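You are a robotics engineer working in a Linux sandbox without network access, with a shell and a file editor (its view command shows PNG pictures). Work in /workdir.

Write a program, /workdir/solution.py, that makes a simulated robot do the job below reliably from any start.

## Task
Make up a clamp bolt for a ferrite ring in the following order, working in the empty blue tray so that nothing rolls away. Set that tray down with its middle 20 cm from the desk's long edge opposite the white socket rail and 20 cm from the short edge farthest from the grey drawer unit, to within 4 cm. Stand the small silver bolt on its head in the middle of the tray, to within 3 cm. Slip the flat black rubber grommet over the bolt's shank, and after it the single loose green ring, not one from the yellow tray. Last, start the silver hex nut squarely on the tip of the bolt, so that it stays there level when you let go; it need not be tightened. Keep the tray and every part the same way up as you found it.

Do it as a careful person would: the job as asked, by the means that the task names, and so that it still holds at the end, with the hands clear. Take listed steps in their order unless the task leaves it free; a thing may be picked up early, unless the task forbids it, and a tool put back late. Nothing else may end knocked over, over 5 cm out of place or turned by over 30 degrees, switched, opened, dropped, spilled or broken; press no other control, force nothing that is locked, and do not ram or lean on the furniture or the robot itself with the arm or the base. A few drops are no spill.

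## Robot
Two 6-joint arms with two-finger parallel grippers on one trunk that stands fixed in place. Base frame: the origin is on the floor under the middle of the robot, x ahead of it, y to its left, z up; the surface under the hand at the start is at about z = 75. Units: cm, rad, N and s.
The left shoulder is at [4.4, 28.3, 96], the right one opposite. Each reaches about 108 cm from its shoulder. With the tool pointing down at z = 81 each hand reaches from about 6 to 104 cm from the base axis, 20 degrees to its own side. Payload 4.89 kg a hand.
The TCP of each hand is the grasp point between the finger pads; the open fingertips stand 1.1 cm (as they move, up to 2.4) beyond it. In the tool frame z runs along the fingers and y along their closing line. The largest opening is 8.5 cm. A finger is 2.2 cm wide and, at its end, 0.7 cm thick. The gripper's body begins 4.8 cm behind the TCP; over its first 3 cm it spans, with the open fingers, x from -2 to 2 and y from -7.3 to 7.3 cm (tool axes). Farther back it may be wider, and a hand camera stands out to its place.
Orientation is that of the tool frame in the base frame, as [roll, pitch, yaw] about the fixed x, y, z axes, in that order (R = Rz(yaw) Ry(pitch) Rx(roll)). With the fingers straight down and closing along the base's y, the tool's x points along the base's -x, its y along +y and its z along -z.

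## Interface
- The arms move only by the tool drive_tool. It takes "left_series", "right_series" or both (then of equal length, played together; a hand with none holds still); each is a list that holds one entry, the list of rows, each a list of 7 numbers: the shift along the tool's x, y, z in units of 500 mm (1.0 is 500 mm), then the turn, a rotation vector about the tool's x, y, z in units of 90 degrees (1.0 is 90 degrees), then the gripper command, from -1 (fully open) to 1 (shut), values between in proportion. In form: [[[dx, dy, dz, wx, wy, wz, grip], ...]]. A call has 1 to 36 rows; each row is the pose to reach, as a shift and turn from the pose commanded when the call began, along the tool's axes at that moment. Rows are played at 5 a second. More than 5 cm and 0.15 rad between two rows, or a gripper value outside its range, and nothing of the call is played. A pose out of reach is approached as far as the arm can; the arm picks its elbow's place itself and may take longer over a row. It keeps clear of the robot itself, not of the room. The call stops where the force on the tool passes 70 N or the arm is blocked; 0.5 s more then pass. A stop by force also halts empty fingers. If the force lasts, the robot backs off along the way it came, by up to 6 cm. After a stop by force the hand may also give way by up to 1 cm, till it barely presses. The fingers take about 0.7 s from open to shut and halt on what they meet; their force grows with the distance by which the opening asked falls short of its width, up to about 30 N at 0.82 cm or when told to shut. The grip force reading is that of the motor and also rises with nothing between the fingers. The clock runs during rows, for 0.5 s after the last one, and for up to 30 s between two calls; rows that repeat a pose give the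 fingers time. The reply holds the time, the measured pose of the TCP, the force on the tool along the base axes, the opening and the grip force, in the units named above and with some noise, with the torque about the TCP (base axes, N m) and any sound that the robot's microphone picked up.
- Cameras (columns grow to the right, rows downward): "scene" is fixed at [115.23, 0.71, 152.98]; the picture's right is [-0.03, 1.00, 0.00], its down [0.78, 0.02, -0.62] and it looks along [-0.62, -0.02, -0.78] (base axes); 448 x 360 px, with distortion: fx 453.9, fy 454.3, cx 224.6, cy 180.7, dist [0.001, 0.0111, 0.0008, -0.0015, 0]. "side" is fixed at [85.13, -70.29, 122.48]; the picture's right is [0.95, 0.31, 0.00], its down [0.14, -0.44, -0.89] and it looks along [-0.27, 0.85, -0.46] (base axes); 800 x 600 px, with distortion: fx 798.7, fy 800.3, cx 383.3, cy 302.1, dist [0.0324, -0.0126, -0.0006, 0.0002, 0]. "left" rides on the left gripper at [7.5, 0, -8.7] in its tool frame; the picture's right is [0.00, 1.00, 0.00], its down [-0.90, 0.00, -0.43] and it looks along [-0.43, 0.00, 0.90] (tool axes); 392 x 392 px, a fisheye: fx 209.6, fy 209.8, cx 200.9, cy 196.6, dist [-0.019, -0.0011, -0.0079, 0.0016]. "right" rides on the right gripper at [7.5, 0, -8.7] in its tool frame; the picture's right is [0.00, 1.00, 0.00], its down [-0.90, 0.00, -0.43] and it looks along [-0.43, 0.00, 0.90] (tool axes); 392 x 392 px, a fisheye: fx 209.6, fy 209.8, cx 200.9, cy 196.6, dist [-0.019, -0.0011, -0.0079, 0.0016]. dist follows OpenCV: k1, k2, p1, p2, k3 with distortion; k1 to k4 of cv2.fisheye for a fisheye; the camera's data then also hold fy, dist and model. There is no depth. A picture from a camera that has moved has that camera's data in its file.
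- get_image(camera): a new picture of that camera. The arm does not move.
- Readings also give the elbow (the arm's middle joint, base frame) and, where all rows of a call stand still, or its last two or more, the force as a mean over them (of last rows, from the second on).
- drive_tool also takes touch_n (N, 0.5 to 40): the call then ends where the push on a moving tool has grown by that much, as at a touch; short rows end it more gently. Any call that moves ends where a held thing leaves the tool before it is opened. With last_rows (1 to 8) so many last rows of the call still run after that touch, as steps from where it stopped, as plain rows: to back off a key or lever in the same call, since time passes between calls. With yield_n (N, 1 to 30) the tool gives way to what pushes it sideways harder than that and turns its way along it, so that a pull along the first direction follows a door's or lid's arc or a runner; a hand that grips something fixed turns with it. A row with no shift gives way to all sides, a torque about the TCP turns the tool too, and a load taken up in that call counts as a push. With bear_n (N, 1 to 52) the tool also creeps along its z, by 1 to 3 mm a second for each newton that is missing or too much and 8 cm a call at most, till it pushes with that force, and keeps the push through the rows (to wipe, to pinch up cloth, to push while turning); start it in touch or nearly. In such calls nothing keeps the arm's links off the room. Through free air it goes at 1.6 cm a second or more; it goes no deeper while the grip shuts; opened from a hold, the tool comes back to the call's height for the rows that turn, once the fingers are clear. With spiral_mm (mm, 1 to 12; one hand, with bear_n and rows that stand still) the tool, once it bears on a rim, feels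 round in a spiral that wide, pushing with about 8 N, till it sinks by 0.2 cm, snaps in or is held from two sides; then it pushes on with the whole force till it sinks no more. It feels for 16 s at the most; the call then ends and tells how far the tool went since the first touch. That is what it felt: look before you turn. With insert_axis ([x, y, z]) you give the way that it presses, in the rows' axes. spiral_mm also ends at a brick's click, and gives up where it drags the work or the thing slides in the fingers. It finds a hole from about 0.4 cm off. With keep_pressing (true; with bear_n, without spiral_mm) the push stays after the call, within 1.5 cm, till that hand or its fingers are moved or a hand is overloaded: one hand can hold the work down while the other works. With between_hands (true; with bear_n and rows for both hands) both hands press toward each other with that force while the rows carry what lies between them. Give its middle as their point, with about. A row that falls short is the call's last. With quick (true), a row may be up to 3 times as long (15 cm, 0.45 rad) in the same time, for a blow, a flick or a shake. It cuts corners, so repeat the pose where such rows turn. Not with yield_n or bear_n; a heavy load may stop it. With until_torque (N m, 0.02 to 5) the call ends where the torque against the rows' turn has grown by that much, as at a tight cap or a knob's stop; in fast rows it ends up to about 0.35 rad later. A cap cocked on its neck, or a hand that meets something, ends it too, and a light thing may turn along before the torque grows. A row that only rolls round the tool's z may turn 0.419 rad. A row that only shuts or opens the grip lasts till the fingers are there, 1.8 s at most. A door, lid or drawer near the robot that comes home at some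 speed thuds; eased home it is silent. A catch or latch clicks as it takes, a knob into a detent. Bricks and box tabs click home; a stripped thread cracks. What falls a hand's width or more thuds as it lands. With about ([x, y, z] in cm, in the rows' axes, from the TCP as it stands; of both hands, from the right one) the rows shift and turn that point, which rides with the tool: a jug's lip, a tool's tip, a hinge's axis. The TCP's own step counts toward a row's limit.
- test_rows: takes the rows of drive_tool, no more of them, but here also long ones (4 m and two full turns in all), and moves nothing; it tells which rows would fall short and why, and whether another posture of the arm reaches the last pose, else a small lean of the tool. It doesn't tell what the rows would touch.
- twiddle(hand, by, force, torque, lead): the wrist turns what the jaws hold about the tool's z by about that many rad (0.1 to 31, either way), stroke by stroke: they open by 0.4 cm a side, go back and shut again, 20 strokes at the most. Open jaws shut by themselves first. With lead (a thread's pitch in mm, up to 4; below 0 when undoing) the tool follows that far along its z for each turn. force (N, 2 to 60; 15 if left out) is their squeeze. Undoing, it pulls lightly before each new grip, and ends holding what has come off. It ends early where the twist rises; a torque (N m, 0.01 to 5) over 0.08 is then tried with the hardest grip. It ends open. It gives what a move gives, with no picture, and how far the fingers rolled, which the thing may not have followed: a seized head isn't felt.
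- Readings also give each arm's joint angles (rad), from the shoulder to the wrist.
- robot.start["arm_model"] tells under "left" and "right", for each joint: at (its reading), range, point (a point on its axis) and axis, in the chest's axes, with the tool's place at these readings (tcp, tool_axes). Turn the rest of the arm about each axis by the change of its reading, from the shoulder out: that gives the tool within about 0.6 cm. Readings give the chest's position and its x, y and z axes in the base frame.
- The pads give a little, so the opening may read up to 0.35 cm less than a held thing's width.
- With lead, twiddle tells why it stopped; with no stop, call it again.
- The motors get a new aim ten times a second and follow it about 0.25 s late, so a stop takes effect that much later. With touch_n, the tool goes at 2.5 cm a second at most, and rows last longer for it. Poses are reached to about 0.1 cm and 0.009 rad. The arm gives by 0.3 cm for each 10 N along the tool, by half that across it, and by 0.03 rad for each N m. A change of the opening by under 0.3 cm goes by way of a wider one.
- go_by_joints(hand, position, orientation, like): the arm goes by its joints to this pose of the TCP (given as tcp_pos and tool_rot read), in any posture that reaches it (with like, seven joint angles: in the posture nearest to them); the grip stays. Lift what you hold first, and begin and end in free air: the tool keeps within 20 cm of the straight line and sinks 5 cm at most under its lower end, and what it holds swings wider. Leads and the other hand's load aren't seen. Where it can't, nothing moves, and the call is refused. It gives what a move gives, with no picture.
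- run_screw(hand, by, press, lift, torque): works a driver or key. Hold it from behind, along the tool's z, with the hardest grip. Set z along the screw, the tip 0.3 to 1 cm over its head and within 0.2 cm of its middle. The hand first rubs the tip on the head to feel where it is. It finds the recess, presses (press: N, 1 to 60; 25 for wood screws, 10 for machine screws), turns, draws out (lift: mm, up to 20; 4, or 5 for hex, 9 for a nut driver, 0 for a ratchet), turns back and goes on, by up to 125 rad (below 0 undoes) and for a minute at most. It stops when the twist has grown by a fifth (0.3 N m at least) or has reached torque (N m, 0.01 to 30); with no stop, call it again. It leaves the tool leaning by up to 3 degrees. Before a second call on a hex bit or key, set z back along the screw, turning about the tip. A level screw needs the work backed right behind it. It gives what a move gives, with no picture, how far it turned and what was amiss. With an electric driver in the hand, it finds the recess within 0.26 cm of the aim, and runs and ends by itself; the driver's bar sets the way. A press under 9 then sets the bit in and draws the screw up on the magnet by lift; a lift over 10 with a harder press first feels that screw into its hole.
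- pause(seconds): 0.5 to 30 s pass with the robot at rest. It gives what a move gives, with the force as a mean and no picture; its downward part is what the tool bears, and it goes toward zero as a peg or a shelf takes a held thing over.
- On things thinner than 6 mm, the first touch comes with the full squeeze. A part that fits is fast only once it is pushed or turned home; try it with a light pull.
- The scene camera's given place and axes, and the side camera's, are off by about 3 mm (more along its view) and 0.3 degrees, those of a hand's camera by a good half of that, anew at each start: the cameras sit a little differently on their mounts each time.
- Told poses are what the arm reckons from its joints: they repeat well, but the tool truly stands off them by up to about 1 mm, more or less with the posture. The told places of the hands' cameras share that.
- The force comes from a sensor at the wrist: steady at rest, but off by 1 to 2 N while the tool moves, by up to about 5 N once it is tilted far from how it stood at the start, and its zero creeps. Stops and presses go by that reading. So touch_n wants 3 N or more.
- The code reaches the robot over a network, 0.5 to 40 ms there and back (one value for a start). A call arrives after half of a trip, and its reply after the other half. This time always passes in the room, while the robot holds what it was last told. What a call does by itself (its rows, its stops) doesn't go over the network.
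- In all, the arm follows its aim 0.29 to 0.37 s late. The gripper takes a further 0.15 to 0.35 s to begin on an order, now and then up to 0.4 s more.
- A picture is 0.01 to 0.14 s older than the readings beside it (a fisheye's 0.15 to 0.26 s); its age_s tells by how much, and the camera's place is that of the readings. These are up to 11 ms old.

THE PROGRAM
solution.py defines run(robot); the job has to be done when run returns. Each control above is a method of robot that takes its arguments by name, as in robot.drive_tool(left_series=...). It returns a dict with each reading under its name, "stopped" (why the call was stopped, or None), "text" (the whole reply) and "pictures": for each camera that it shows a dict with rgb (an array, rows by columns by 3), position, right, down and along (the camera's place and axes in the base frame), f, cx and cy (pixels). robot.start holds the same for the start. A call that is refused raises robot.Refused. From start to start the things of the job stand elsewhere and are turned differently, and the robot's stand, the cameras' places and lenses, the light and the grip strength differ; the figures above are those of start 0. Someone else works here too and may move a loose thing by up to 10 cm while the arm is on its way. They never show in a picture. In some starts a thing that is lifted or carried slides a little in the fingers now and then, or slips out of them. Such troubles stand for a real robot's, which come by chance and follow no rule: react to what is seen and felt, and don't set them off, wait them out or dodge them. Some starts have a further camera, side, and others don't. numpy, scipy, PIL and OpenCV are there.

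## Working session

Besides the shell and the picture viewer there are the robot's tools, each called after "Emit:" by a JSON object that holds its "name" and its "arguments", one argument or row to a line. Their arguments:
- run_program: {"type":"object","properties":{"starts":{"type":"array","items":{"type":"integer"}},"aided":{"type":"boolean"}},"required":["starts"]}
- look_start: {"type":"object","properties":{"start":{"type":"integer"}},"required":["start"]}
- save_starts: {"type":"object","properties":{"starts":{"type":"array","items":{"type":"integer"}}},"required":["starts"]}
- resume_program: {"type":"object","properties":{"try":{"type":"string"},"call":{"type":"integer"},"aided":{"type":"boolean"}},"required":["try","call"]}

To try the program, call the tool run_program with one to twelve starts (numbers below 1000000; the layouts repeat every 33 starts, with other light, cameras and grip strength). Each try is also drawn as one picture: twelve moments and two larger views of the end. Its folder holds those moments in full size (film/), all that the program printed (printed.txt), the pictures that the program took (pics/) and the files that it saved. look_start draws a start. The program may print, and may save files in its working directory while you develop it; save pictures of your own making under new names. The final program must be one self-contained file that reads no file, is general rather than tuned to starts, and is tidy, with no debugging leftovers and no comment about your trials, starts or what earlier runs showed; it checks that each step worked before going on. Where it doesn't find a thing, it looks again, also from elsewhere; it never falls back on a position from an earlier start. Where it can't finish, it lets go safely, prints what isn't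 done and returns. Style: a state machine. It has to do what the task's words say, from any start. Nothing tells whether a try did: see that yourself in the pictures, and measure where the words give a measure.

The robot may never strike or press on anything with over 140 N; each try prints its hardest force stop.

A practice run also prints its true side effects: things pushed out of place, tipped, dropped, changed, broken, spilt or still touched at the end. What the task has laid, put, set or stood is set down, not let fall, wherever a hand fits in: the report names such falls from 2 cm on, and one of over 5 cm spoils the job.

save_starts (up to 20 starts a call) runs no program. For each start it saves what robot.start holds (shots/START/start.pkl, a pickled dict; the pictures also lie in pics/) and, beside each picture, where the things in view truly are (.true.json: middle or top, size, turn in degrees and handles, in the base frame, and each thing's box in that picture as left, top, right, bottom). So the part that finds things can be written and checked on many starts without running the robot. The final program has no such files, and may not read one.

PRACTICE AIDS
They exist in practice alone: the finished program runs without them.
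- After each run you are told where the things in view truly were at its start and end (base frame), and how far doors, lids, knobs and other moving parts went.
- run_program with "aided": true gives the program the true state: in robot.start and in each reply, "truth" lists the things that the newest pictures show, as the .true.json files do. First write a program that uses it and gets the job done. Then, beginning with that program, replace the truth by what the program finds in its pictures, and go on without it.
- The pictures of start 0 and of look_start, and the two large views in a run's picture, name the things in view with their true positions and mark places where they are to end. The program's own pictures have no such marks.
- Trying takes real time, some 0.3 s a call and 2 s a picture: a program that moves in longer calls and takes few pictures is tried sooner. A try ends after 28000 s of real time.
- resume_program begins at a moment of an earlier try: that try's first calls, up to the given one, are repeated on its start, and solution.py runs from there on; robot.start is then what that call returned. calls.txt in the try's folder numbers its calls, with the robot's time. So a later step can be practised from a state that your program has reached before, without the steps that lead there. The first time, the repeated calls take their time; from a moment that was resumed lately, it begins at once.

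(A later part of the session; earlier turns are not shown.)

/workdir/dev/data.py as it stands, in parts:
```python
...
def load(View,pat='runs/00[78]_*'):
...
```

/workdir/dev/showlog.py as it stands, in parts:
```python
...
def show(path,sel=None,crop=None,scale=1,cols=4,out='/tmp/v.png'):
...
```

```bash
cd /workdir; ls -la . src dev runs
```

```text
.:
total 52
drwxr-xr-x  8 agent agent 4096 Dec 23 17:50 .
drwxr-xr-x 22 root  root  4096 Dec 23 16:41 ..
drwxr-xr-x  2 agent agent 4096 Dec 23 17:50 dev
-rw-r--r--  1 agent agent 1054 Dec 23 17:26 lst.py
-rw-r--r--  1 agent agent  728 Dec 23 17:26 mont.py
drwxr-xr-x  2 agent agent 4096 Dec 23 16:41 pics
drwxr-xr-x 20 agent agent 4096 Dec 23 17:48 runs
drwxr-xr-x 35 agent agent 4096 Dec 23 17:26 shots
-rw-r--r--  1 agent agent 5011 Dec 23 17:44 solution.py
drwxr-xr-x  2 agent agent 4096 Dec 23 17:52 src
drwxr-xr-x  3 agent agent 4096 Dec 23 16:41 start0

dev:
total 48
drwxr-xr-x 2 agent agent 4096 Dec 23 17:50 .
drwxr-xr-x 8 agent agent 4096 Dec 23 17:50 ..
-rw-r--r-- 1 agent agent 3775 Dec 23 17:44 arm0.py
-rw-r--r-- 1 agent agent 2091 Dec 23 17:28 base.py
-rw-r--r-- 1 agent agent 1101 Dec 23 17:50 data.py
-rw-r--r-- 1 agent agent 1309 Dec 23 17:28 e1.py
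-rw-r--r-- 1 agent agent 2303 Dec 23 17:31 e2.py
-rw-r--r-- 1 agent agent 1730 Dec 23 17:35 e3.py
-rw-r--r-- 1 agent agent 1236 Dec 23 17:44 e4.py
-rw-r--r-- 1 agent agent 4599 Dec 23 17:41 fit0.py
-rw-r--r-- 1 agent agent  564 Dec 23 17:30 showlog.py

runs:
total 80
drwxr-xr-x 20 agent agent 4096 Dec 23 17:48 .
drwxr-xr-x  8 agent agent 4096 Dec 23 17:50 ..
drwxr-xr-x  3 agent agent 4096 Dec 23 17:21 002_start1
drwxr-xr-x  4 agent agent 4096 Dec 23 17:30 004_start0
drwxr-xr-x  4 agent agent 4096 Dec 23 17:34 005_start0
drwxr-xr-x  4 agent agent 4096 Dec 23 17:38 006_start0
drwxr-xr-x  4 agent agent 4096 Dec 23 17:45 007_start17
drwxr-xr-x  4 agent agent 4096 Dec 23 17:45 007_start26
drwxr-xr-x  4 agent agent 4096 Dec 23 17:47 008_start30
drwxr-xr-x  4 agent agent 4096 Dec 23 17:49 008_start34
drwxr-xr-x  4 agent agent 4096 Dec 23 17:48 008_start35
drwxr-xr-x  4 agent agent 4096 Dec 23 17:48 008_start37
drwxr-xr-x  4 agent agent 4096 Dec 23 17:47 008_start38
drwxr-xr-x  4 agent agent 4096 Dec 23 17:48 008_start39
drwxr-xr-x  4 agent agent 4096 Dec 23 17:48 008_start42
drwxr-xr-x  4 agent agent 4096 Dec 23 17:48 008_start52
drwxr-xr-x  4 agent agent 4096 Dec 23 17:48 008_start56
drwxr-xr-x  4 agent agent 4096 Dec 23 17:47 008_start58
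drwxr-xr-x  4 agent agent 4096 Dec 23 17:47 008_start60
drwxr-xr-x  4 agent agent 4096 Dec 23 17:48 008_start64

src:
total 28
drwxr-xr-x 2 agent agent 4096 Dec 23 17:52 .
drwxr-xr-x 8 agent agent 4096 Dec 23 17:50 ..
-rw-r--r-- 1 agent agent 1799 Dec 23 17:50 a_head.py
-rw-r--r-- 1 agent agent 2788 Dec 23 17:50 b_view.py
-rw-r--r-- 1 agent agent 1406 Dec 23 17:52 c_spots.py
-rw-r--r-- 1 agent agent 7987 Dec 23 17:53 d_match.py
```

```bash
cd /workdir; cat src/a_head.py src/b_view.py src/c_spots.py src/d_match.py
```

```text
"""Make up a clamp bolt in the blue tray: tray, bolt, grommet, ferrite ring, nut.

Things are found with the hand cameras by fitting their known shapes to the pictures.
Lengths are in cm and angles in rad, in the robot's base frame.
"""
from dataclasses import dataclass, replace

import cv2
import numpy as np
from numpy.lib.stride_tricks import sliding_window_view
from scipy.optimize import least_squares
from scipy.spatial.transform import Rotation

UP = np.array([0.0, 0.0, 1.0])
DESK_Z = 75.0
DESK_SIZE = np.array([160.0, 80.0])
TRAY_HALF = np.array([7.5, 5.5])
TRAY_HEIGHT = 2.2
TRAY_SKIN = 0.2

CAMERA = np.array([7.5, 0.0, -8.7])  # the hand camera's place in the tool frame
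FINGERTIP = 2.42  # how far the nearly shut fingers reach beyond the TCP
FULL_OPENING = 8.5

# Each kind of thing as upright prisms: (sides or 0 if round, half width, hole radius, foot, top).
SHAPES = {
    "bolt": ((6, 0.5, 0.0, 0.0, 0.4), (0, 0.3, 0.0, 0.4, 2.0)),
    "grommet": ((0, 0.8, 0.41, 0.0, 0.5),),
    "ring": ((0, 1.13, 0.73, 0.0, 1.0),),
    "nut": ((6, 0.5, 0.26, 0.0, 0.5),),
    "spacer": ((6, 0.4, 0.18, 0.0, 1.0),),
}


def wrap(angle, period=2 * np.pi):
    return (angle + period / 2) % period - period / 2


def unit(angle):
    return np.array([np.cos(angle), np.sin(angle)])


def turned(xy, angle):
    c, s = unit(angle)
    return np.asarray(xy) @ np.array([[c, s], [-s, c]])


def at(xy, z):
    xy = np.asarray(xy, float)
    return np.concatenate([xy, np.full(xy.shape[:-1] + (1,), z)], -1)


def apart(a, b):
    return float(np.linalg.norm(np.subtract(a, b)))


def tool_axes(heading, tilt):
    """Fingers down and closing across the heading; a tilt leans them along the heading."""
    return Rotation.from_euler("yz", [-tilt, heading]).as_matrix() @ np.diag([-1.0, 1.0, -1.0])


class View:
    """One picture of a hand camera, with the pose and the opening of that hand."""

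    def __init__(self, picture, tcp, axes, opening):
        self.rgb = np.ascontiguousarray(picture["rgb"], np.uint8)
        self.eye = np.array(picture["position"], float)
        u, _, vt = np.linalg.svd(np.array([picture[k] for k in ("right", "down", "along")], float))
        self.frame = u @ vt
        self.focal = np.array([picture["f"], picture.get("fy", picture["f"])])
        self.centre = np.array([picture["cx"], picture["cy"]])
        self.lens = np.append(np.array(picture.get("dist", np.zeros(4)))[3::-1], 1.0)
        self.tcp, self.axes, self.opening = tcp, axes, opening

    def project(self, points):
        q = (points - self.eye) @ self.frame.T
        r = np.hypot(q[..., 0], q[..., 1]) + 1e-9
        angle = np.minimum(np.arctan2(r, q[..., 2]), 1.5)
        return q[..., :2] * (angle * np.polyval(self.lens, angle**2) / r)[..., None] * self.focal + self.centre

    def rays(self, pixels):
        m = (pixels - self.centre) / self.focal
        r = np.hypot(m[..., 0], m[..., 1]) + 1e-9
        angle = r
        for _ in range(5):
            angle = r / np.polyval(self.lens, angle**2)
        return np.concatenate([m * (np.sin(angle) / r)[..., None], np.cos(angle)[..., None]], -1) @ self.frame

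    def ground(self, pixels, z):
        """Where the rays of these pixels meet the level z."""
        rays = self.rays(pixels)
        return self.eye[:2] + rays[..., :2] / rays[..., 2:] * (z - self.eye[2])

    def shows(self, points):
        """Whether these points are in the picture and not behind the gripper."""
        uv = self.project(points)
        size = np.array(self.rgb.shape[1::-1])
        inside = np.all((uv > 1) & (uv < size - 2), -1)
        inside &= np.linalg.norm(uv - self.centre, axis=-1) < 0.54 * size[0]
        eye, d = (self.eye - self.tcp) @ self.axes, (points - self.eye) @ self.axes
        per_x = d[..., 1:] / np.maximum(-d[..., :1], 1e-6)
        front, back, body = (eye[1:] + per_x * (eye[0] - x) for x in (1.1, -1.1, 2.0))
        reach = np.interp(self.opening, [2.5, 5.0, FULL_OPENING], [FINGERTIP, 2.1, 1.1])
        past_tips = (front[..., 1] > reach + 0.5) | (d[..., 0] >= 0)
        between = (np.abs(back[..., 0]) < self.opening / 2) & (body[..., 1] > -3.3)
        return inside & (past_tips | between)

    def from_above(self, low, high, z, cell):
        """The level z between two corners, as an image indexed by [x, y]: (colours, seen, places)."""
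        xy = np.stack(np.meshgrid(*(np.arange(a, b, cell) for a, b in zip(low, high)), indexing="ij"), -1)
        uv = self.project(at(xy, z)).astype(np.float32)
        return cv2.remap(self.rgb, uv, None, cv2.INTER_LINEAR), self.shows(at(xy, z)), xy


def blur(image, sigma):
    return cv2.GaussianBlur(np.asarray(image, np.float32), (0, 0), sigma)


def find_spots(view, on_desk):
    """Small things that stand out from plain surroundings: [(strength, place)]."""
    cell, span = 0.15, 1.1 * (view.eye[2] - DESK_Z) + 4
    rgb, seen, xy = view.from_above(view.eye[:2] - span, view.eye[:2] + span, DESK_Z + 0.4, cell)
    seen &= on_desk(xy) & (np.linalg.norm(xy - view.eye[:2], axis=-1) < span)
    if seen.sum() < 2000:
        return []
    rgb[~seen] = np.median(rgb[seen], 0)
    contrast = np.log(blur(rgb, 0.8) + 20) - np.log(cv2.medianBlur(rgb, 31).astype(np.float32) + 20)
    usual = contrast[seen]
    for _ in range(3):
        whiten = np.linalg.inv(np.linalg.cholesky(np.cov(usual.T) + 2e-5 * np.eye(3))).T
        usual = usual[((usual @ whiten) ** 2).sum(-1) < 12]
    energy = blur(((contrast @ whiten) ** 2).sum(-1) * seen, 0.25 / cell)
    r = np.hypot(*np.mgrid[-18:19, -18:19]) * cell
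    collar = ((r > 1.7) & (r < 2.7)).astype(np.float32)
    around = cv2.filter2D(np.minimum(np.sqrt(energy), 4), -1, collar) / (cv2.filter2D(np.float32(seen), -1, collar) + 1)
    strength = np.sqrt(energy) / (around + 0.5)
    peaks = (energy == cv2.dilate(energy, np.uint8(r < 1.6))) & (strength > 2.2)
    peaks &= cv2.erode(np.uint8(seen), np.ones((7, 7), np.uint8)) > 0
    return [(float(s), p) for s, p in zip(strength[peaks], xy[peaks])]


@dataclass(frozen=True)
class Part:
    kind: str
    xy: np.ndarray
    z: float = DESK_Z  # the level that it stands on
    yaw: float = 0.0  # where a corner of its hexagon points
    match: float = 0.0  # the share of the picture's detail that its shape explains


class Patch:
    """The bit of a picture around some parts. It explains the pixels by the parts' faces,
    each of whatever colour suits best, so that only their outlines count and not the light."""

    FINE = 2

    def __init__(self, view, parts, margin=3, window=None):
        self.view = view
        corners = np.array([
            [*(p.xy + 1.16 * r * unit(a)), p.z + z]
            for p in window or parts for _, r, _, *levels in SHAPES[p.kind]
            for z in levels for a in np.arange(12) * np.pi / 6])
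        outline = view.project(corners)
        self.low = np.floor(outline.min(0)).astype(int) - margin - 2
        self.size = np.ceil(outline.max(0)).astype(int) + margin + 3 - self.low
        steps = [low + (np.arange(n * self.FINE) + 0.5) / self.FINE - 0.5 for low, n in zip(self.low, self.size)]
        rays = view.rays(np.stack(np.meshgrid(*steps), -1))
        self.slopes = np.float32(rays[..., :2] / np.minimum(rays[..., 2:], -0.05))
        self.grain = 1.2 * apart(corners.mean(0), view.eye) / view.focal[0] / self.FINE
        hull = np.zeros(self.size[::-1], np.uint8)
        cv2.fillConvexPoly(hull, cv2.convexHull(np.int32(np.round(outline - self.low))), 1)
        self.mask = cv2.distanceTransform(1 - hull, cv2.DIST_L2, 3) <= margin - 0.5
        self.u, self.v = np.meshgrid(*(np.linspace(-1, 1, n, dtype=np.float32) for n in self.size))
        self.ground = [np.ones_like(self.u), self.u, self.v, self.u**2, self.v**2, self.u * self.v]

    def pixels(self, spread=0):
        """The colours under the mask, for each shift of it by up to spread pixels."""
        size = self.size + 2 * spread
        middle = self.low - spread + (size - 1) / 2
        crop = cv2.getRectSubPix(self.view.rgb, tuple(size.tolist()), tuple(middle.tolist()), patchType=cv2.CV_32F)
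        return sliding_window_view((crop / 255) ** 1.4, self.mask.shape, (0, 1))[..., self.mask]

    def faces(self, parts, softness):
        """How much of each pixel each face takes up, found by slicing the parts from the top down."""
        slices = []
        for i, part in enumerate(parts):
            for j, (sides, r, hole, foot, top) in enumerate(SHAPES[part.kind]):
                for k, z in enumerate(np.linspace(top, foot, int((top - foot) / 0.18) + 2)):
                    slices.append((part.z + z, (i, j), k == 0, z == foot, part, sides, r, hole))
        covered, faces = np.zeros(self.slopes.shape[:2], np.float32), {}
        for z, prism, is_top, is_foot, part, sides, r, hole in sorted(slices, key=lambda s: -s[0]):
            xy = self.slopes * np.float32(z - self.view.eye[2]) + np.float32(self.view.eye[:2] - part.xy)
            radius = out = np.hypot(xy[..., 0], xy[..., 1])
            if sides:
                flats = [np.abs(xy @ np.float32(unit(part.yaw + (k + 0.5) * np.pi / 3))) for k in range(3)]
                out = np.maximum(np.maximum(flats[0], flats[1]), flats[2])
            depth = np.minimum(r - out, radius - hole) if hole else r - out
            new = np.maximum(np.clip(depth / self.grain + 0.5, 0, 1) - covered, 0)
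            covered += new
            bore = (radius < (r + hole) / 2) & (hole > 0)
            shares = {"top": new} if is_top else {"wall": new * ~bore, "bore": new * bore}
            if is_foot:
                shares["through"] = (1 - covered) * bore
            for name, share in shares.items():
                if hole or name in ("top", "wall"):
                    faces[*prism, name] = faces.get((*prism, name), 0) + share
        faces["rest"] = 1 - covered
        size = tuple(self.size.tolist())
        return {k: cv2.resize(blur(f, softness * self.FINE), size, interpolation=cv2.INTER_AREA) for k, f in faces.items()}

    def basis(self, parts, softness=1.0):
        faces = self.faces(parts, softness)
        rest = faces.pop("rest")
        columns = [rest * g for g in self.ground]
        for (_, _, name), share in faces.items():
            columns += [share * g for g in self.ground[:{"top": 3, "wall": 2}.get(name, 1)]]
        return np.stack([c[self.mask] for c in columns], 1).astype(float)

    @staticmethod
    def left_over(pixels, basis):
        gram = basis.T @ basis + 1e-3 * np.eye(basis.shape[1])
        return pixels - pixels @ basis @ np.linalg.solve(gram, basis.T)

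    def share_explained(self, pixels, parts, softness=1.0):
        plain = np.stack([g[self.mask] for g in self.ground], 1).astype(float)
        miss, detail = ((self.left_over(pixels, b) ** 2).sum((-1, -2)) for b in (self.basis(parts, softness), plain))
        noise = 1e-4 * pixels.shape[-1]
        return 1 - (miss + noise) / (detail + noise)


def search(view, parts, within):
    """Shift the parts together, by up to so many cm, to where they suit the picture best."""
    patch, lead = Patch(view, parts), parts[0]
    place = at(lead.xy, lead.z + 0.4)
    spread = int(np.ceil(within * view.focal[0] / apart(place, view.eye)))
    pixels = patch.pixels(spread)
    yaws = lead.yaw + np.arange(3 if SHAPES[lead.kind][0][0] else 1) * np.pi / 9
    scores = np.array([patch.share_explained(pixels, [replace(lead, yaw=y), *parts[1:]]) for y in yaws])
    k, dv, du = np.unravel_index(scores.argmax(), scores.shape)
    shift = view.ground(view.project(place) + [du - spread, dv - spread], place[2]) - lead.xy
    parts = [replace(lead, yaw=yaws[k]), *parts[1:]]
    return [replace(p, xy=p.xy + shift, match=float(scores.max())) for p in parts]


def refine(view, parts, patch=None):
    """Fit each part's place and turn to a fraction of a pixel."""
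    patch = patch or Patch(view, parts)
    pixels = patch.pixels()[0, 0]

    def moved(q):
        return [replace(p, xy=p.xy + d[:2], yaw=p.yaw + 2 * d[2]) for p, d in zip(parts, q[1:].reshape(-1, 3))]

    def miss(q):
        return np.append(patch.left_over(pixels, patch.basis(moved(q), 1 + 2 * q[0])), 0.02 * q)

    def slopes(q):
        here = miss(q)
        return np.stack([(miss(q + 0.004 * e) - here) / 0.004 for e in np.eye(len(q))], 1)

    limit = np.array([0.3] + [0.4] * 3 * len(parts))
    q = least_squares(miss, 0 * limit, slopes, (-limit, limit), x_scale=0.05, xtol=3e-3, ftol=1e-3, max_nfev=12).x
    match = float(patch.share_explained(pixels, moved(q), 1 + 2 * q[0]))
    return [replace(p, match=match) for p in moved(q)]


def colours(view, part):
    """The colour of a part's top face, of its wall, and of its surroundings."""
    patch = Patch(view, [part], 4)
    faces, pixels = patch.faces([part], 1.0), patch.pixels()[0, 0] ** (1 / 1.4)
    weights = [sum(f for k, f in faces.items() if k == "rest" == name or k[-1] == name)[patch.mask] ** 4
               for name in ("top", "wall", "rest")]
    return [pixels @ w / (w.sum() + 1e-9) for w in weights]


def colour_suits(view, part):
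    top, wall, rest = (c + 0.02 for c in colours(view, part))
    brassy = (top[0] - top[2]) / (top[0] + top[2]) + 0.25 * (wall[0] - wall[2]) / (wall[0] + wall[2]) > 0.16
    neutral = top.max() < 1.33 * top.min()
    dark = top.mean() < min(0.62 * rest.mean(), 0.5)
    if part.kind == "ring":
        return top[1] > 1.1 * max(top[0], top[2])
    if part.kind == "grommet":
        return dark and top.max() < 1.6 * top.min()
    if part.kind == "spacer":
        return brassy and top[1] < 1.02 * top[0] < 1.5 * top[1]
    return neutral and not brassy and top.mean() > 0.55 * rest.mean()


def identify(view, xy, z, within, kinds=SHAPES):
    """The things that a spot could be, the likeliest first."""
    fits = [search(view, [Part(kind, np.array(xy, float), z)], within)[0] for kind in kinds]
    fits = [refine(view, [p])[0] for p in fits if p.match > 0.45 and colour_suits(view, p)]
    return sorted(fits, key=lambda p: -p.match)
```

```bash
cd /workdir; cat dev/arm0.py dev/e4.py dev/data.py dev/showlog.py mont.py lst.py
```

```text
import numpy as np, cv2, pickle, time
from scipy.spatial.transform import Rotation
UP=np.array([0.,0.,1.])
CAMERA=np.array([7.5,0,-8.7])
def wrap(a,period=2*np.pi): return (a+period/2)%period-period/2
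def tool_axes(heading,tilt):
    return Rotation.from_euler('yz',[-tilt,heading]).as_matrix()@np.diag([-1.,1.,-1.])
class Arm:
    def __init__(s,robot,name):
        s.robot=robot; s.name=name; s.grip=-1.
        m=robot.start['arm_model'][name]; pt=np.array(m['point'])+robot.start['chest position']; tcp=np.array(m['tcp'])+robot.start['chest position']
        s.base=pt[0]; s.side=np.sign(s.base[1]); n=np.array(m['axis'][1])
        s.upper=np.linalg.norm(np.cross(pt[3]-pt[1],n)); s.fore=np.linalg.norm(np.cross(pt[4]-pt[3],n))
        a5=np.array(m['axis'][5]); z=np.array(m['tool_axes'])[2] if False else np.array(m['axis'][6])
        s.offset=(pt[5]-pt[0])@n; s.link=abs((pt[6]-pt[5])@a5); s.hand=abs((tcp-pt[5])@z)
        s.read(robot.start)
    def read(s,rep):
        s.rep=rep
        s.pos=np.array(rep[s.name+'_tcp_pos'],float); s.axes=Rotation.from_euler('xyz',rep[s.name+'_tool_rot']).as_matrix()
        s.width=rep[s.name+'_width']
        h=np.arctan2(-s.axes[0,1],s.axes[1,1]); s.tilt=np.arctan2(-s.axes[2,0],-s.axes[2,2])
        b=s.joints(s.pos,s.axes)[0]; s.heading=b+wrap(h-b)
    def joints(s,pos,axes):
        w=pos-s.hand*axes[:,2]-s.base; r=np.hypot(*w[:2])
        b=np.arctan2(w[1],w[0])-np.arcsin(np.clip(s.offset/r,-1,1))
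        n=np.array([-np.sin(b),np.cos(b),0]); a=np.cross(axes[:,2],n); a/=np.linalg.norm(a)
        d=np.linalg.norm(w-s.link*a-s.offset*n)
        return b,d/(s.upper+s.fore),np.arctan2(axes[:,1]@a,-axes[:,0]@a)
    def reaches(s,pos,heading,tilt):
        b,d,roll=s.joints(np.array(pos,float),tool_axes(heading,tilt))
        return .3<d<.975 and abs(roll)<2.85
    def move(s,pos=None,heading=None,tilt=None,width=None,step=4.5,hold=1,**kw):
        pos=s.pos if pos is None else np.array(pos,float); tilt=s.tilt if tilt is None else tilt
        heading=s.heading if heading is None else heading
        b=s.joints(pos,tool_axes(heading,tilt))[0]; heading=b+wrap(heading-b)
        if width is not None: s.grip=float(np.clip(1-2*width/8.5,-1,1))
        n=int(max(1,np.ceil(np.linalg.norm(pos-s.pos)/step),np.ceil(np.hypot(heading-s.heading,tilt-s.tilt)/.14)))
        if n>34:
            s.move((pos+s.pos)/2,(heading+s.heading)/2,(tilt+s.tilt)/2,step=step,hold=0); return s.move(pos,heading,tilt,step=step,hold=hold,**kw)
        rows=[]
        for k in np.minimum(np.arange(1,n+1+hold)/n,1):
            R=tool_axes(s.heading+k*(heading-s.heading),s.tilt+k*(tilt-s.tilt))
            rows.append([*(s.axes.T@(pos-s.pos)*k/50),*(Rotation.from_matrix(s.axes.T@R).as_rotvec()/(np.pi/2)),s.grip])
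        rep=s.robot.drive_tool(**{s.name+'_series':[np.array(rows).tolist()]},**kw); s.read(rep)
        e=np.linalg.norm(s.pos-pos)
        if e>0.3 or rep['stopped']: print('MOVE',s.name,np.round(pos,1),round(heading,2),round(tilt,2),'err',round(e,2),rep['text'].split('chest axes')[1][60:])
        return e
LOG=[]
def snap(robot,cam,tag,arm=None):
    rep=robot.get_image(camera=cam)
    LOG.append(dict(tag=tag,cam=cam,pic=rep['pictures'][cam],truth=rep.get('truth'),arm=None if arm is None else dict(pos=arm.pos,axes=arm.axes,width=arm.width,heading=arm.heading,tilt=arm.tilt)))
    return rep
def dump(name='log.pkl'): pickle.dump(LOG,open(name,'wb'))
def view_pose(arm,P,dist,lean0=0.45):
    P=np.array(P,float); b=arm.joints(P+2*UP,tool_axes(0,0))[0]
    for lean in np.arange(lean0,1.1,.05):
        t=max(0,lean-.5); R=tool_axes(b,t)
        cam=P+dist*np.array([-np.sin(lean)*np.cos(b),-np.sin(lean)*np.sin(b),np.cos(lean)])
        pos=cam-R@CAMERA
        if arm.reaches(pos,b,t): return pos,b,t
NM=('blue board tray','M6 bolt','rubber grommet','green ferrite ring','M6 nut','brass spacer')
def run(robot):
    L=Arm(robot,'left'); R=Arm(robot,'right')
    print(L.upper,L.fore,L.offset,L.link,L.hand,R.offset,L.joints(L.pos,L.axes),robot.start['left_joint angles'])
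    T={}
    def upd(tr):
        for t in tr:
            if t['name'] in NM and 'centre' in t: T[t['name']]=t
    upd(robot.start['truth'])
    for c,p in robot.start['pictures'].items(): LOG.append(dict(tag='start',cam=c,pic=p,truth=robot.start['truth'],arm=None))
    park={'left':[45,50,98],'right':[45,-55,98]}
    for A,B,pts in ((R,L,[(50,-8),(68,-25),(72,0),(88,-25),(98,-8)]),(L,R,[(100,30),(92,10),(78,25)])):
        B.move(park[B.name],0,0)
        for p in pts:
            A.move(*view_pose(A,[*p,75],29,0.15)); upd(snap(robot,A.name,'survey',A)['truth'])
    for A,B in ((L,R),(R,L)):
        B.move(B.pos+UP*10); B.move(park[B.name],0,0)
        for nm,t in list(T.items()):
            c=t['centre']
            if (c[1]>0)!=(A is L): continue
            vp=view_pose(A,[c[0],c[1],75],24 if 'tray' in nm else 17,0.35)
            if vp is None: print('no view',nm,c); continue
            A.move(*vp); snap(robot,A.name,'close '+nm,A)
    dump()
import glob,pickle,numpy as np
NM={'M6 bolt':'bolt','rubber grommet':'grommet','green ferrite ring':'ring','M6 nut':'nut','brass spacer':'spacer','blue board tray':'tray'}
def load(View,pat='runs/00[78]_*'):
    out={}
    for d in sorted(glob.glob('/workdir/'+pat)):
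        L=pickle.load(open(d+'/log.pkl','rb')); T={}; rec=[]; allT={}
        for e in L:
            for t in e['truth']:
                if t['name'] in NM and 'centre' in t: allT.setdefault(NM[t['name']],t)
                if t['name']=='desk top': allT['desk']=t
        T=dict(allT)
        for e in L:
            for t in e['truth']:
                if t['name'] in NM and 'centre' in t: T[NM[t['name']]]=t
            if e['arm'] is None: continue
            a=e['arm']; rec.append((e['tag'],View(e['pic'],a['pos'],a['axes'],a['width']),dict(T)))
        out[d.split('/')[-1]]=rec
    return out
def src(*names):
    import types,sys
    m=types.ModuleType('sol'); sys.modules['sol']=m
    fs=sorted(glob.glob('/workdir/src/*.py'))
    exec(compile(''.join(open(f).read() for f in fs),'sol','exec'),m.__dict__)
    return m
import sys,pickle,numpy as np
sys.path.insert(0,'/workdir')
from mont import mont
from PIL import Image
def show(path,sel=None,crop=None,scale=1,cols=4,out='/tmp/v.png'):
    L=pickle.load(open(path,'rb'))
    ims=[];lab=[]
    for i,e in enumerate(L):
        if sel is not None and i not in sel: continue
        im=Image.fromarray(e['pic']['rgb'])
        if crop: im=im.crop(crop)
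        if scale!=1: im=im.resize((int(im.width*scale),int(im.height*scale)),Image.BICUBIC)
        ims.append(im);lab.append(f"{i} {e['tag']}")
    mont(ims,cols,out,labels=lab)
import sys,numpy as np,pickle
from PIL import Image,ImageDraw
def mont(ims,cols,out,sz=None,labels=None):
    if sz: ims=[i.resize(sz) for i in ims]
    w=max(i.width for i in ims);h=max(i.height for i in ims)
    rows=(len(ims)+cols-1)//cols
    M=Image.new('RGB',(w*cols,h*rows))
    for k,i in enumerate(ims):
        i=i.copy()
        if labels: ImageDraw.Draw(i).text((3,3),str(labels[k]),fill=(255,0,0))
        M.paste(i,((k%cols)*w,(k//cols)*h))
    M.save(out)
if __name__=='__main__':
    for a,b in ((0,12),(12,24),(24,33)):
        ims=[Image.fromarray(pickle.load(open(f'shots/{s}/start.pkl','rb'))['pictures']['scene']['rgb']) for s in range(a,b)]
        mont(ims,4,f'/tmp/scene{a}.png',labels=list(range(a,b)))
import json,pickle,glob,sys,numpy as np
for s in range(33):
    d=pickle.load(open(f'shots/{s}/start.pkl','rb'))
    th={}
    for f in sorted(glob.glob(f'shots/{s}/pics/*.true.json')):
        for t in json.load(open(f))['things']:
            k=t['name']+('_top' if 'top' in t else '')
            th.setdefault(k,t)
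    print('==',s,list(d['pictures']),'L',d['left_tcp_pos'],'R',d['right_tcp_pos'],'chest',d['chest position'], 'scene',d['pictures']['scene']['position'],d['pictures']['scene']['rgb'].shape, d['pictures']['scene']['f'], d['pictures']['left']['rgb'].shape,d['pictures']['left']['f'])
    for k in ['desk top_top','blue board tray','M6 bolt','rubber grommet','green ferrite ring','M6 nut','brass spacer']:
        t=th.get(k)
        if t: print('   ',k,t.get('centre',t.get('top')),t['size'],t['yaw'],t.get('tilt'))
        else: print('   ',k,'MISSING')
    print('    others',[k for k in th if k not in ['desk top_top','blue board tray','M6 bolt','rubber grommet','green ferrite ring','M6 nut','brass spacer','blue board tray_top']])
```

View /workdir/start0/pics/000_scene.png

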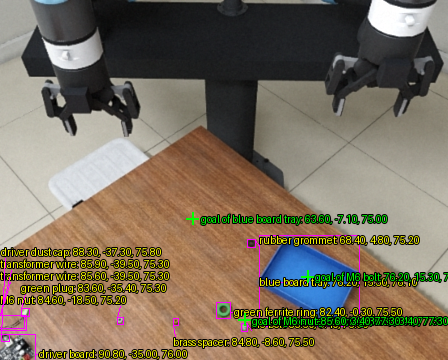

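View /workdir/start0/pics/000_side.png

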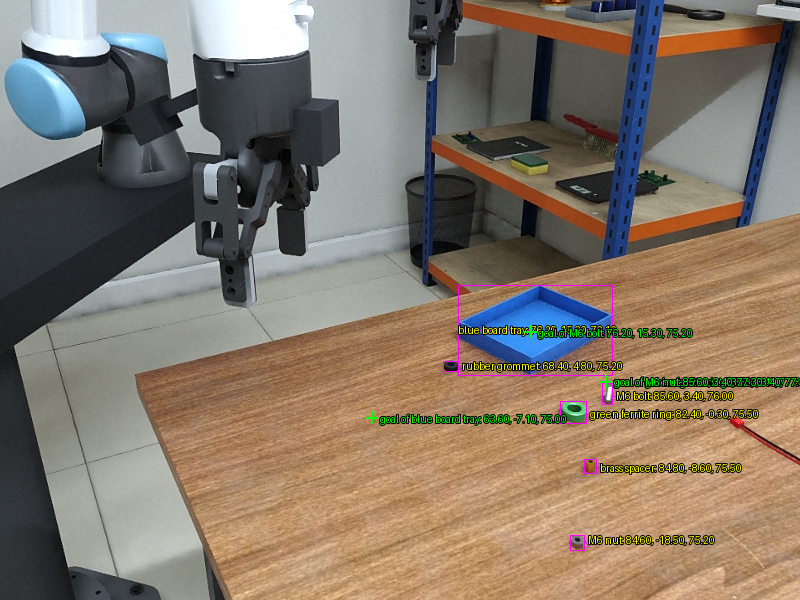

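```bash
cd /workdir; python -c "
import sys; sys.path.insert(0,'dev')
from showlog import *
show('runs/008_start30/log.pkl',sel=range(3,20),cols=5)
L=pickle.load(open('runs/008_start30/log.pkl','rb'))
print([(i,e['tag'],e['cam']) for i,e in enumerate(L)])
"; cat dev/e2.py dev/e3.py; ls runs/008_start30; head -20 runs/008_start30/calls.txt
```

```text
[(0, 'start', 'scene'), (1, 'start', 'right'), (2, 'start', 'left'), (3, 'start', 'side'), (4, 'survey', 'right'), (5, 'survey', 'right'), (6, 'survey', 'right'), (7, 'survey', 'right'), (8, 'survey', 'right'), (9, 'survey', 'left'), (10, 'survey', 'left'), (11, 'survey', 'left'), (12, 'close blue board tray', 'left'), (13, 'close M6 bolt', 'left'), (14, 'close rubber grommet', 'left'), (15, 'close green ferrite ring', 'right'), (16, 'close M6 nut', 'right'), (17, 'close brass spacer', 'right')]
def tr(rep,tag=''):
    print('  TRUTH',tag,[(t['name'].split()[-1],t['centre'],t['yaw'],t['tilt']) for t in rep['truth'] if 'centre' in t and t['name'] in('blue board tray','M6 bolt','rubber grommet','green ferrite ring','M6 nut')])
def fine(A,p,R):
    A.go(p,R)
    for k in range(3):
        e=np.array(p)-A.p
        if np.abs(e).max()<0.025: break
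        A.go(A.cp+e,R)
    A.info('fine%d'%k)
def run(robot):
    L=Arm(robot,'left'); R=Arm(robot,'right')
    T={n:truth(robot.start,n) for n in('blue board tray','M6 bolt','rubber grommet','green ferrite ring','M6 nut')}
    h=np.radians(59); n=np.array([-np.sin(h),np.cos(h),0]); c=np.array([76.2,15.3,0]); g=np.array([63.6,-7.1,0]); Z=np.array([0,0,1.])
    R.go([55,-45,100])
    p=c+5.4*n
    L.go(p+84*Z,down(h),width=3); L.go(p+78.2*Z); L.go(width=0,hold=4); L.info('tray grip'); snap(robot,'left','traygrip')
    L.go(p+82*Z); L.info('lift'); tr(snap(robot,'side','lift'))
    p=g+5.4*n
    L.go(p+82*Z,step=2.5); L.go(p+78.8*Z); L.go(p+77.8*Z,touch_n=3,step=0.2); L.info('set'); L.go(width=2.5,hold=4); L.go(p+86*Z); L.go([55,45,100],down())
    tr(snap(robot,'side','tray set'))
    for nm,w,zg,zp,hd in (('M6 bolt',0.6,0.6,0.2,0),('rubber grommet',1.6,0.1,0.6,0),('green ferrite ring',2.3,0.25,1.1,0),('M6 nut',1.0,0.1,2.2,1)):
        q=np.array(T[nm]['centre']);q[2]=0
        Rr=down(np.radians(hd))
        R.go(q+84*Z,Rr,width=w+1.5); fine(R,q+(77.42+zg)*Z,Rr); snap(robot,'right',nm+' pre')
        if nm=='rubber grommet':
            for ww in (1.4,1.0,0.6,0): 
                R.go(width=ww,hold=5); R.info('grip %s'%ww); snap(robot,'right',nm+' g%s'%ww)
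            R.go(width=1.2,hold=5)
        else: R.go(width=max(0,w-0.5),hold=5)
        R.info(nm+' grip'); snap(robot,'right',nm+' grip')
        R.go(q+82*Z); tr(snap(robot,'right',nm+' lifted')); R.info()
        R.go(g+82*Z,down(),step=2.5); snap(robot,'right',nm+' over')
        fine(R,g+(77.42+zg+2.2+0.4)*Z,down()); tr(snap(robot,'right',nm+' close')); snap(robot,'side',nm+' close')
        R.go(R.cp-(2.6-zp+0.25)*Z,touch_n=3,step=0.15); R.info('down'); tr(snap(robot,'right',nm+' down'));snap(robot,'side',nm+' down')
        R.go(width=w+1.2,hold=4); R.go(g+80.5*Z); tr(snap(robot,'right',nm+' after'));snap(robot,'side',nm+' after'); R.go(g+84*Z)
    dump()
def tr(rep,tag=''):
    print('  TRUTH',tag,[(t['name'].split()[-1],t['centre'],t['yaw'],t['tilt']) for t in rep['truth'] if 'centre' in t and t['name'] in('blue board tray','M6 bolt','rubber grommet','green ferrite ring','M6 nut')])
def run(robot):
    L=Arm(robot,'left'); R=Arm(robot,'right'); Z=np.array([0,0,1.])
    L.go([50,50,105])
    p=np.array([63.6,-7.1,84.])
    R.go(p,down()); R.info('a')
    for k in range(3): R.go(); R.info('hold')
    for k in range(10): R.go(R.cp+[0.02,0,0]); R.info('x+')
    for k in range(10): R.go(R.cp-[0.02,0,0]); R.info('x-')
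    for k in range(10): R.go(R.cp-[0,0,0.2]); R.info('z-')
    for k in range(4): R.go(R.cp+[0,0,0.2]); R.info('z+')
    cam=robot.start['pictures']['side']
    for nm,w,zg,hd in (('M6 bolt',0.6,0.9,0),('rubber grommet',1.6,0.1,0),('green ferrite ring',2.3,0.25,0),('M6 nut',1.0,0.1,1)):
        q=np.array(truth(snap(robot,'scene','t'),nm)['centre']);q[2]=0
        Rr=down(np.radians(hd))
        R.go(q+84*Z,Rr,width=w+1.5)
        q=np.array(truth(snap(robot,'scene','t'),nm)['centre']);q[2]=0
        R.go(q+84*Z); R.go(q+(77.42+zg)*Z,Rr)
        if nm=='rubber grommet':
            for ww in (1.4,1.0,0.6,0): 
                R.go(width=ww,hold=5); R.info('grip %s'%ww); snap(robot,'right',nm+' g%s'%ww)
        else: R.go(width=max(0,w-0.5),hold=5)
        R.go(q+90*Z)
        v=cam['position']+cam['along']*11
        h=np.arctan2(cam['along'][1],cam['along'][0])-np.pi
        for tl in (0.45,-0.5):
            Rv=down(h,tl)
            R.go(v+cam['along']*10,Rv); R.go(v-Rv[:,2]*2.2,Rv); R.info('view'); snap(robot,'side',nm)
        R.go(v+cam['along']*10);R.go(q+90*Z,Rr); R.go(q+(77.45+zg)*Z); R.go(width=w+1.5,hold=4); R.go(q+84*Z)
    dump()
calls.txt
film
film.png
log.pkl
pics
printed.txt
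solution.py
1 1.5 s drive_tool
2 3.5 s drive_tool
3 3.5 s get_image
4 5.6 s drive_tool
5 5.6 s get_image
6 7.7 s drive_tool
7 7.7 s get_image
8 9.9 s drive_tool
9 9.9 s get_image
10 11.7 s drive_tool
11 11.8 s get_image
12 15.6 s drive_tool
13 18.9 s drive_tool
14 18.9 s get_image
15 20.7 s drive_tool
16 20.7 s get_image
17 22.4 s drive_tool
18 22.4 s get_image
19 23.8 s drive_tool
20 25.3 s drive_tool
```

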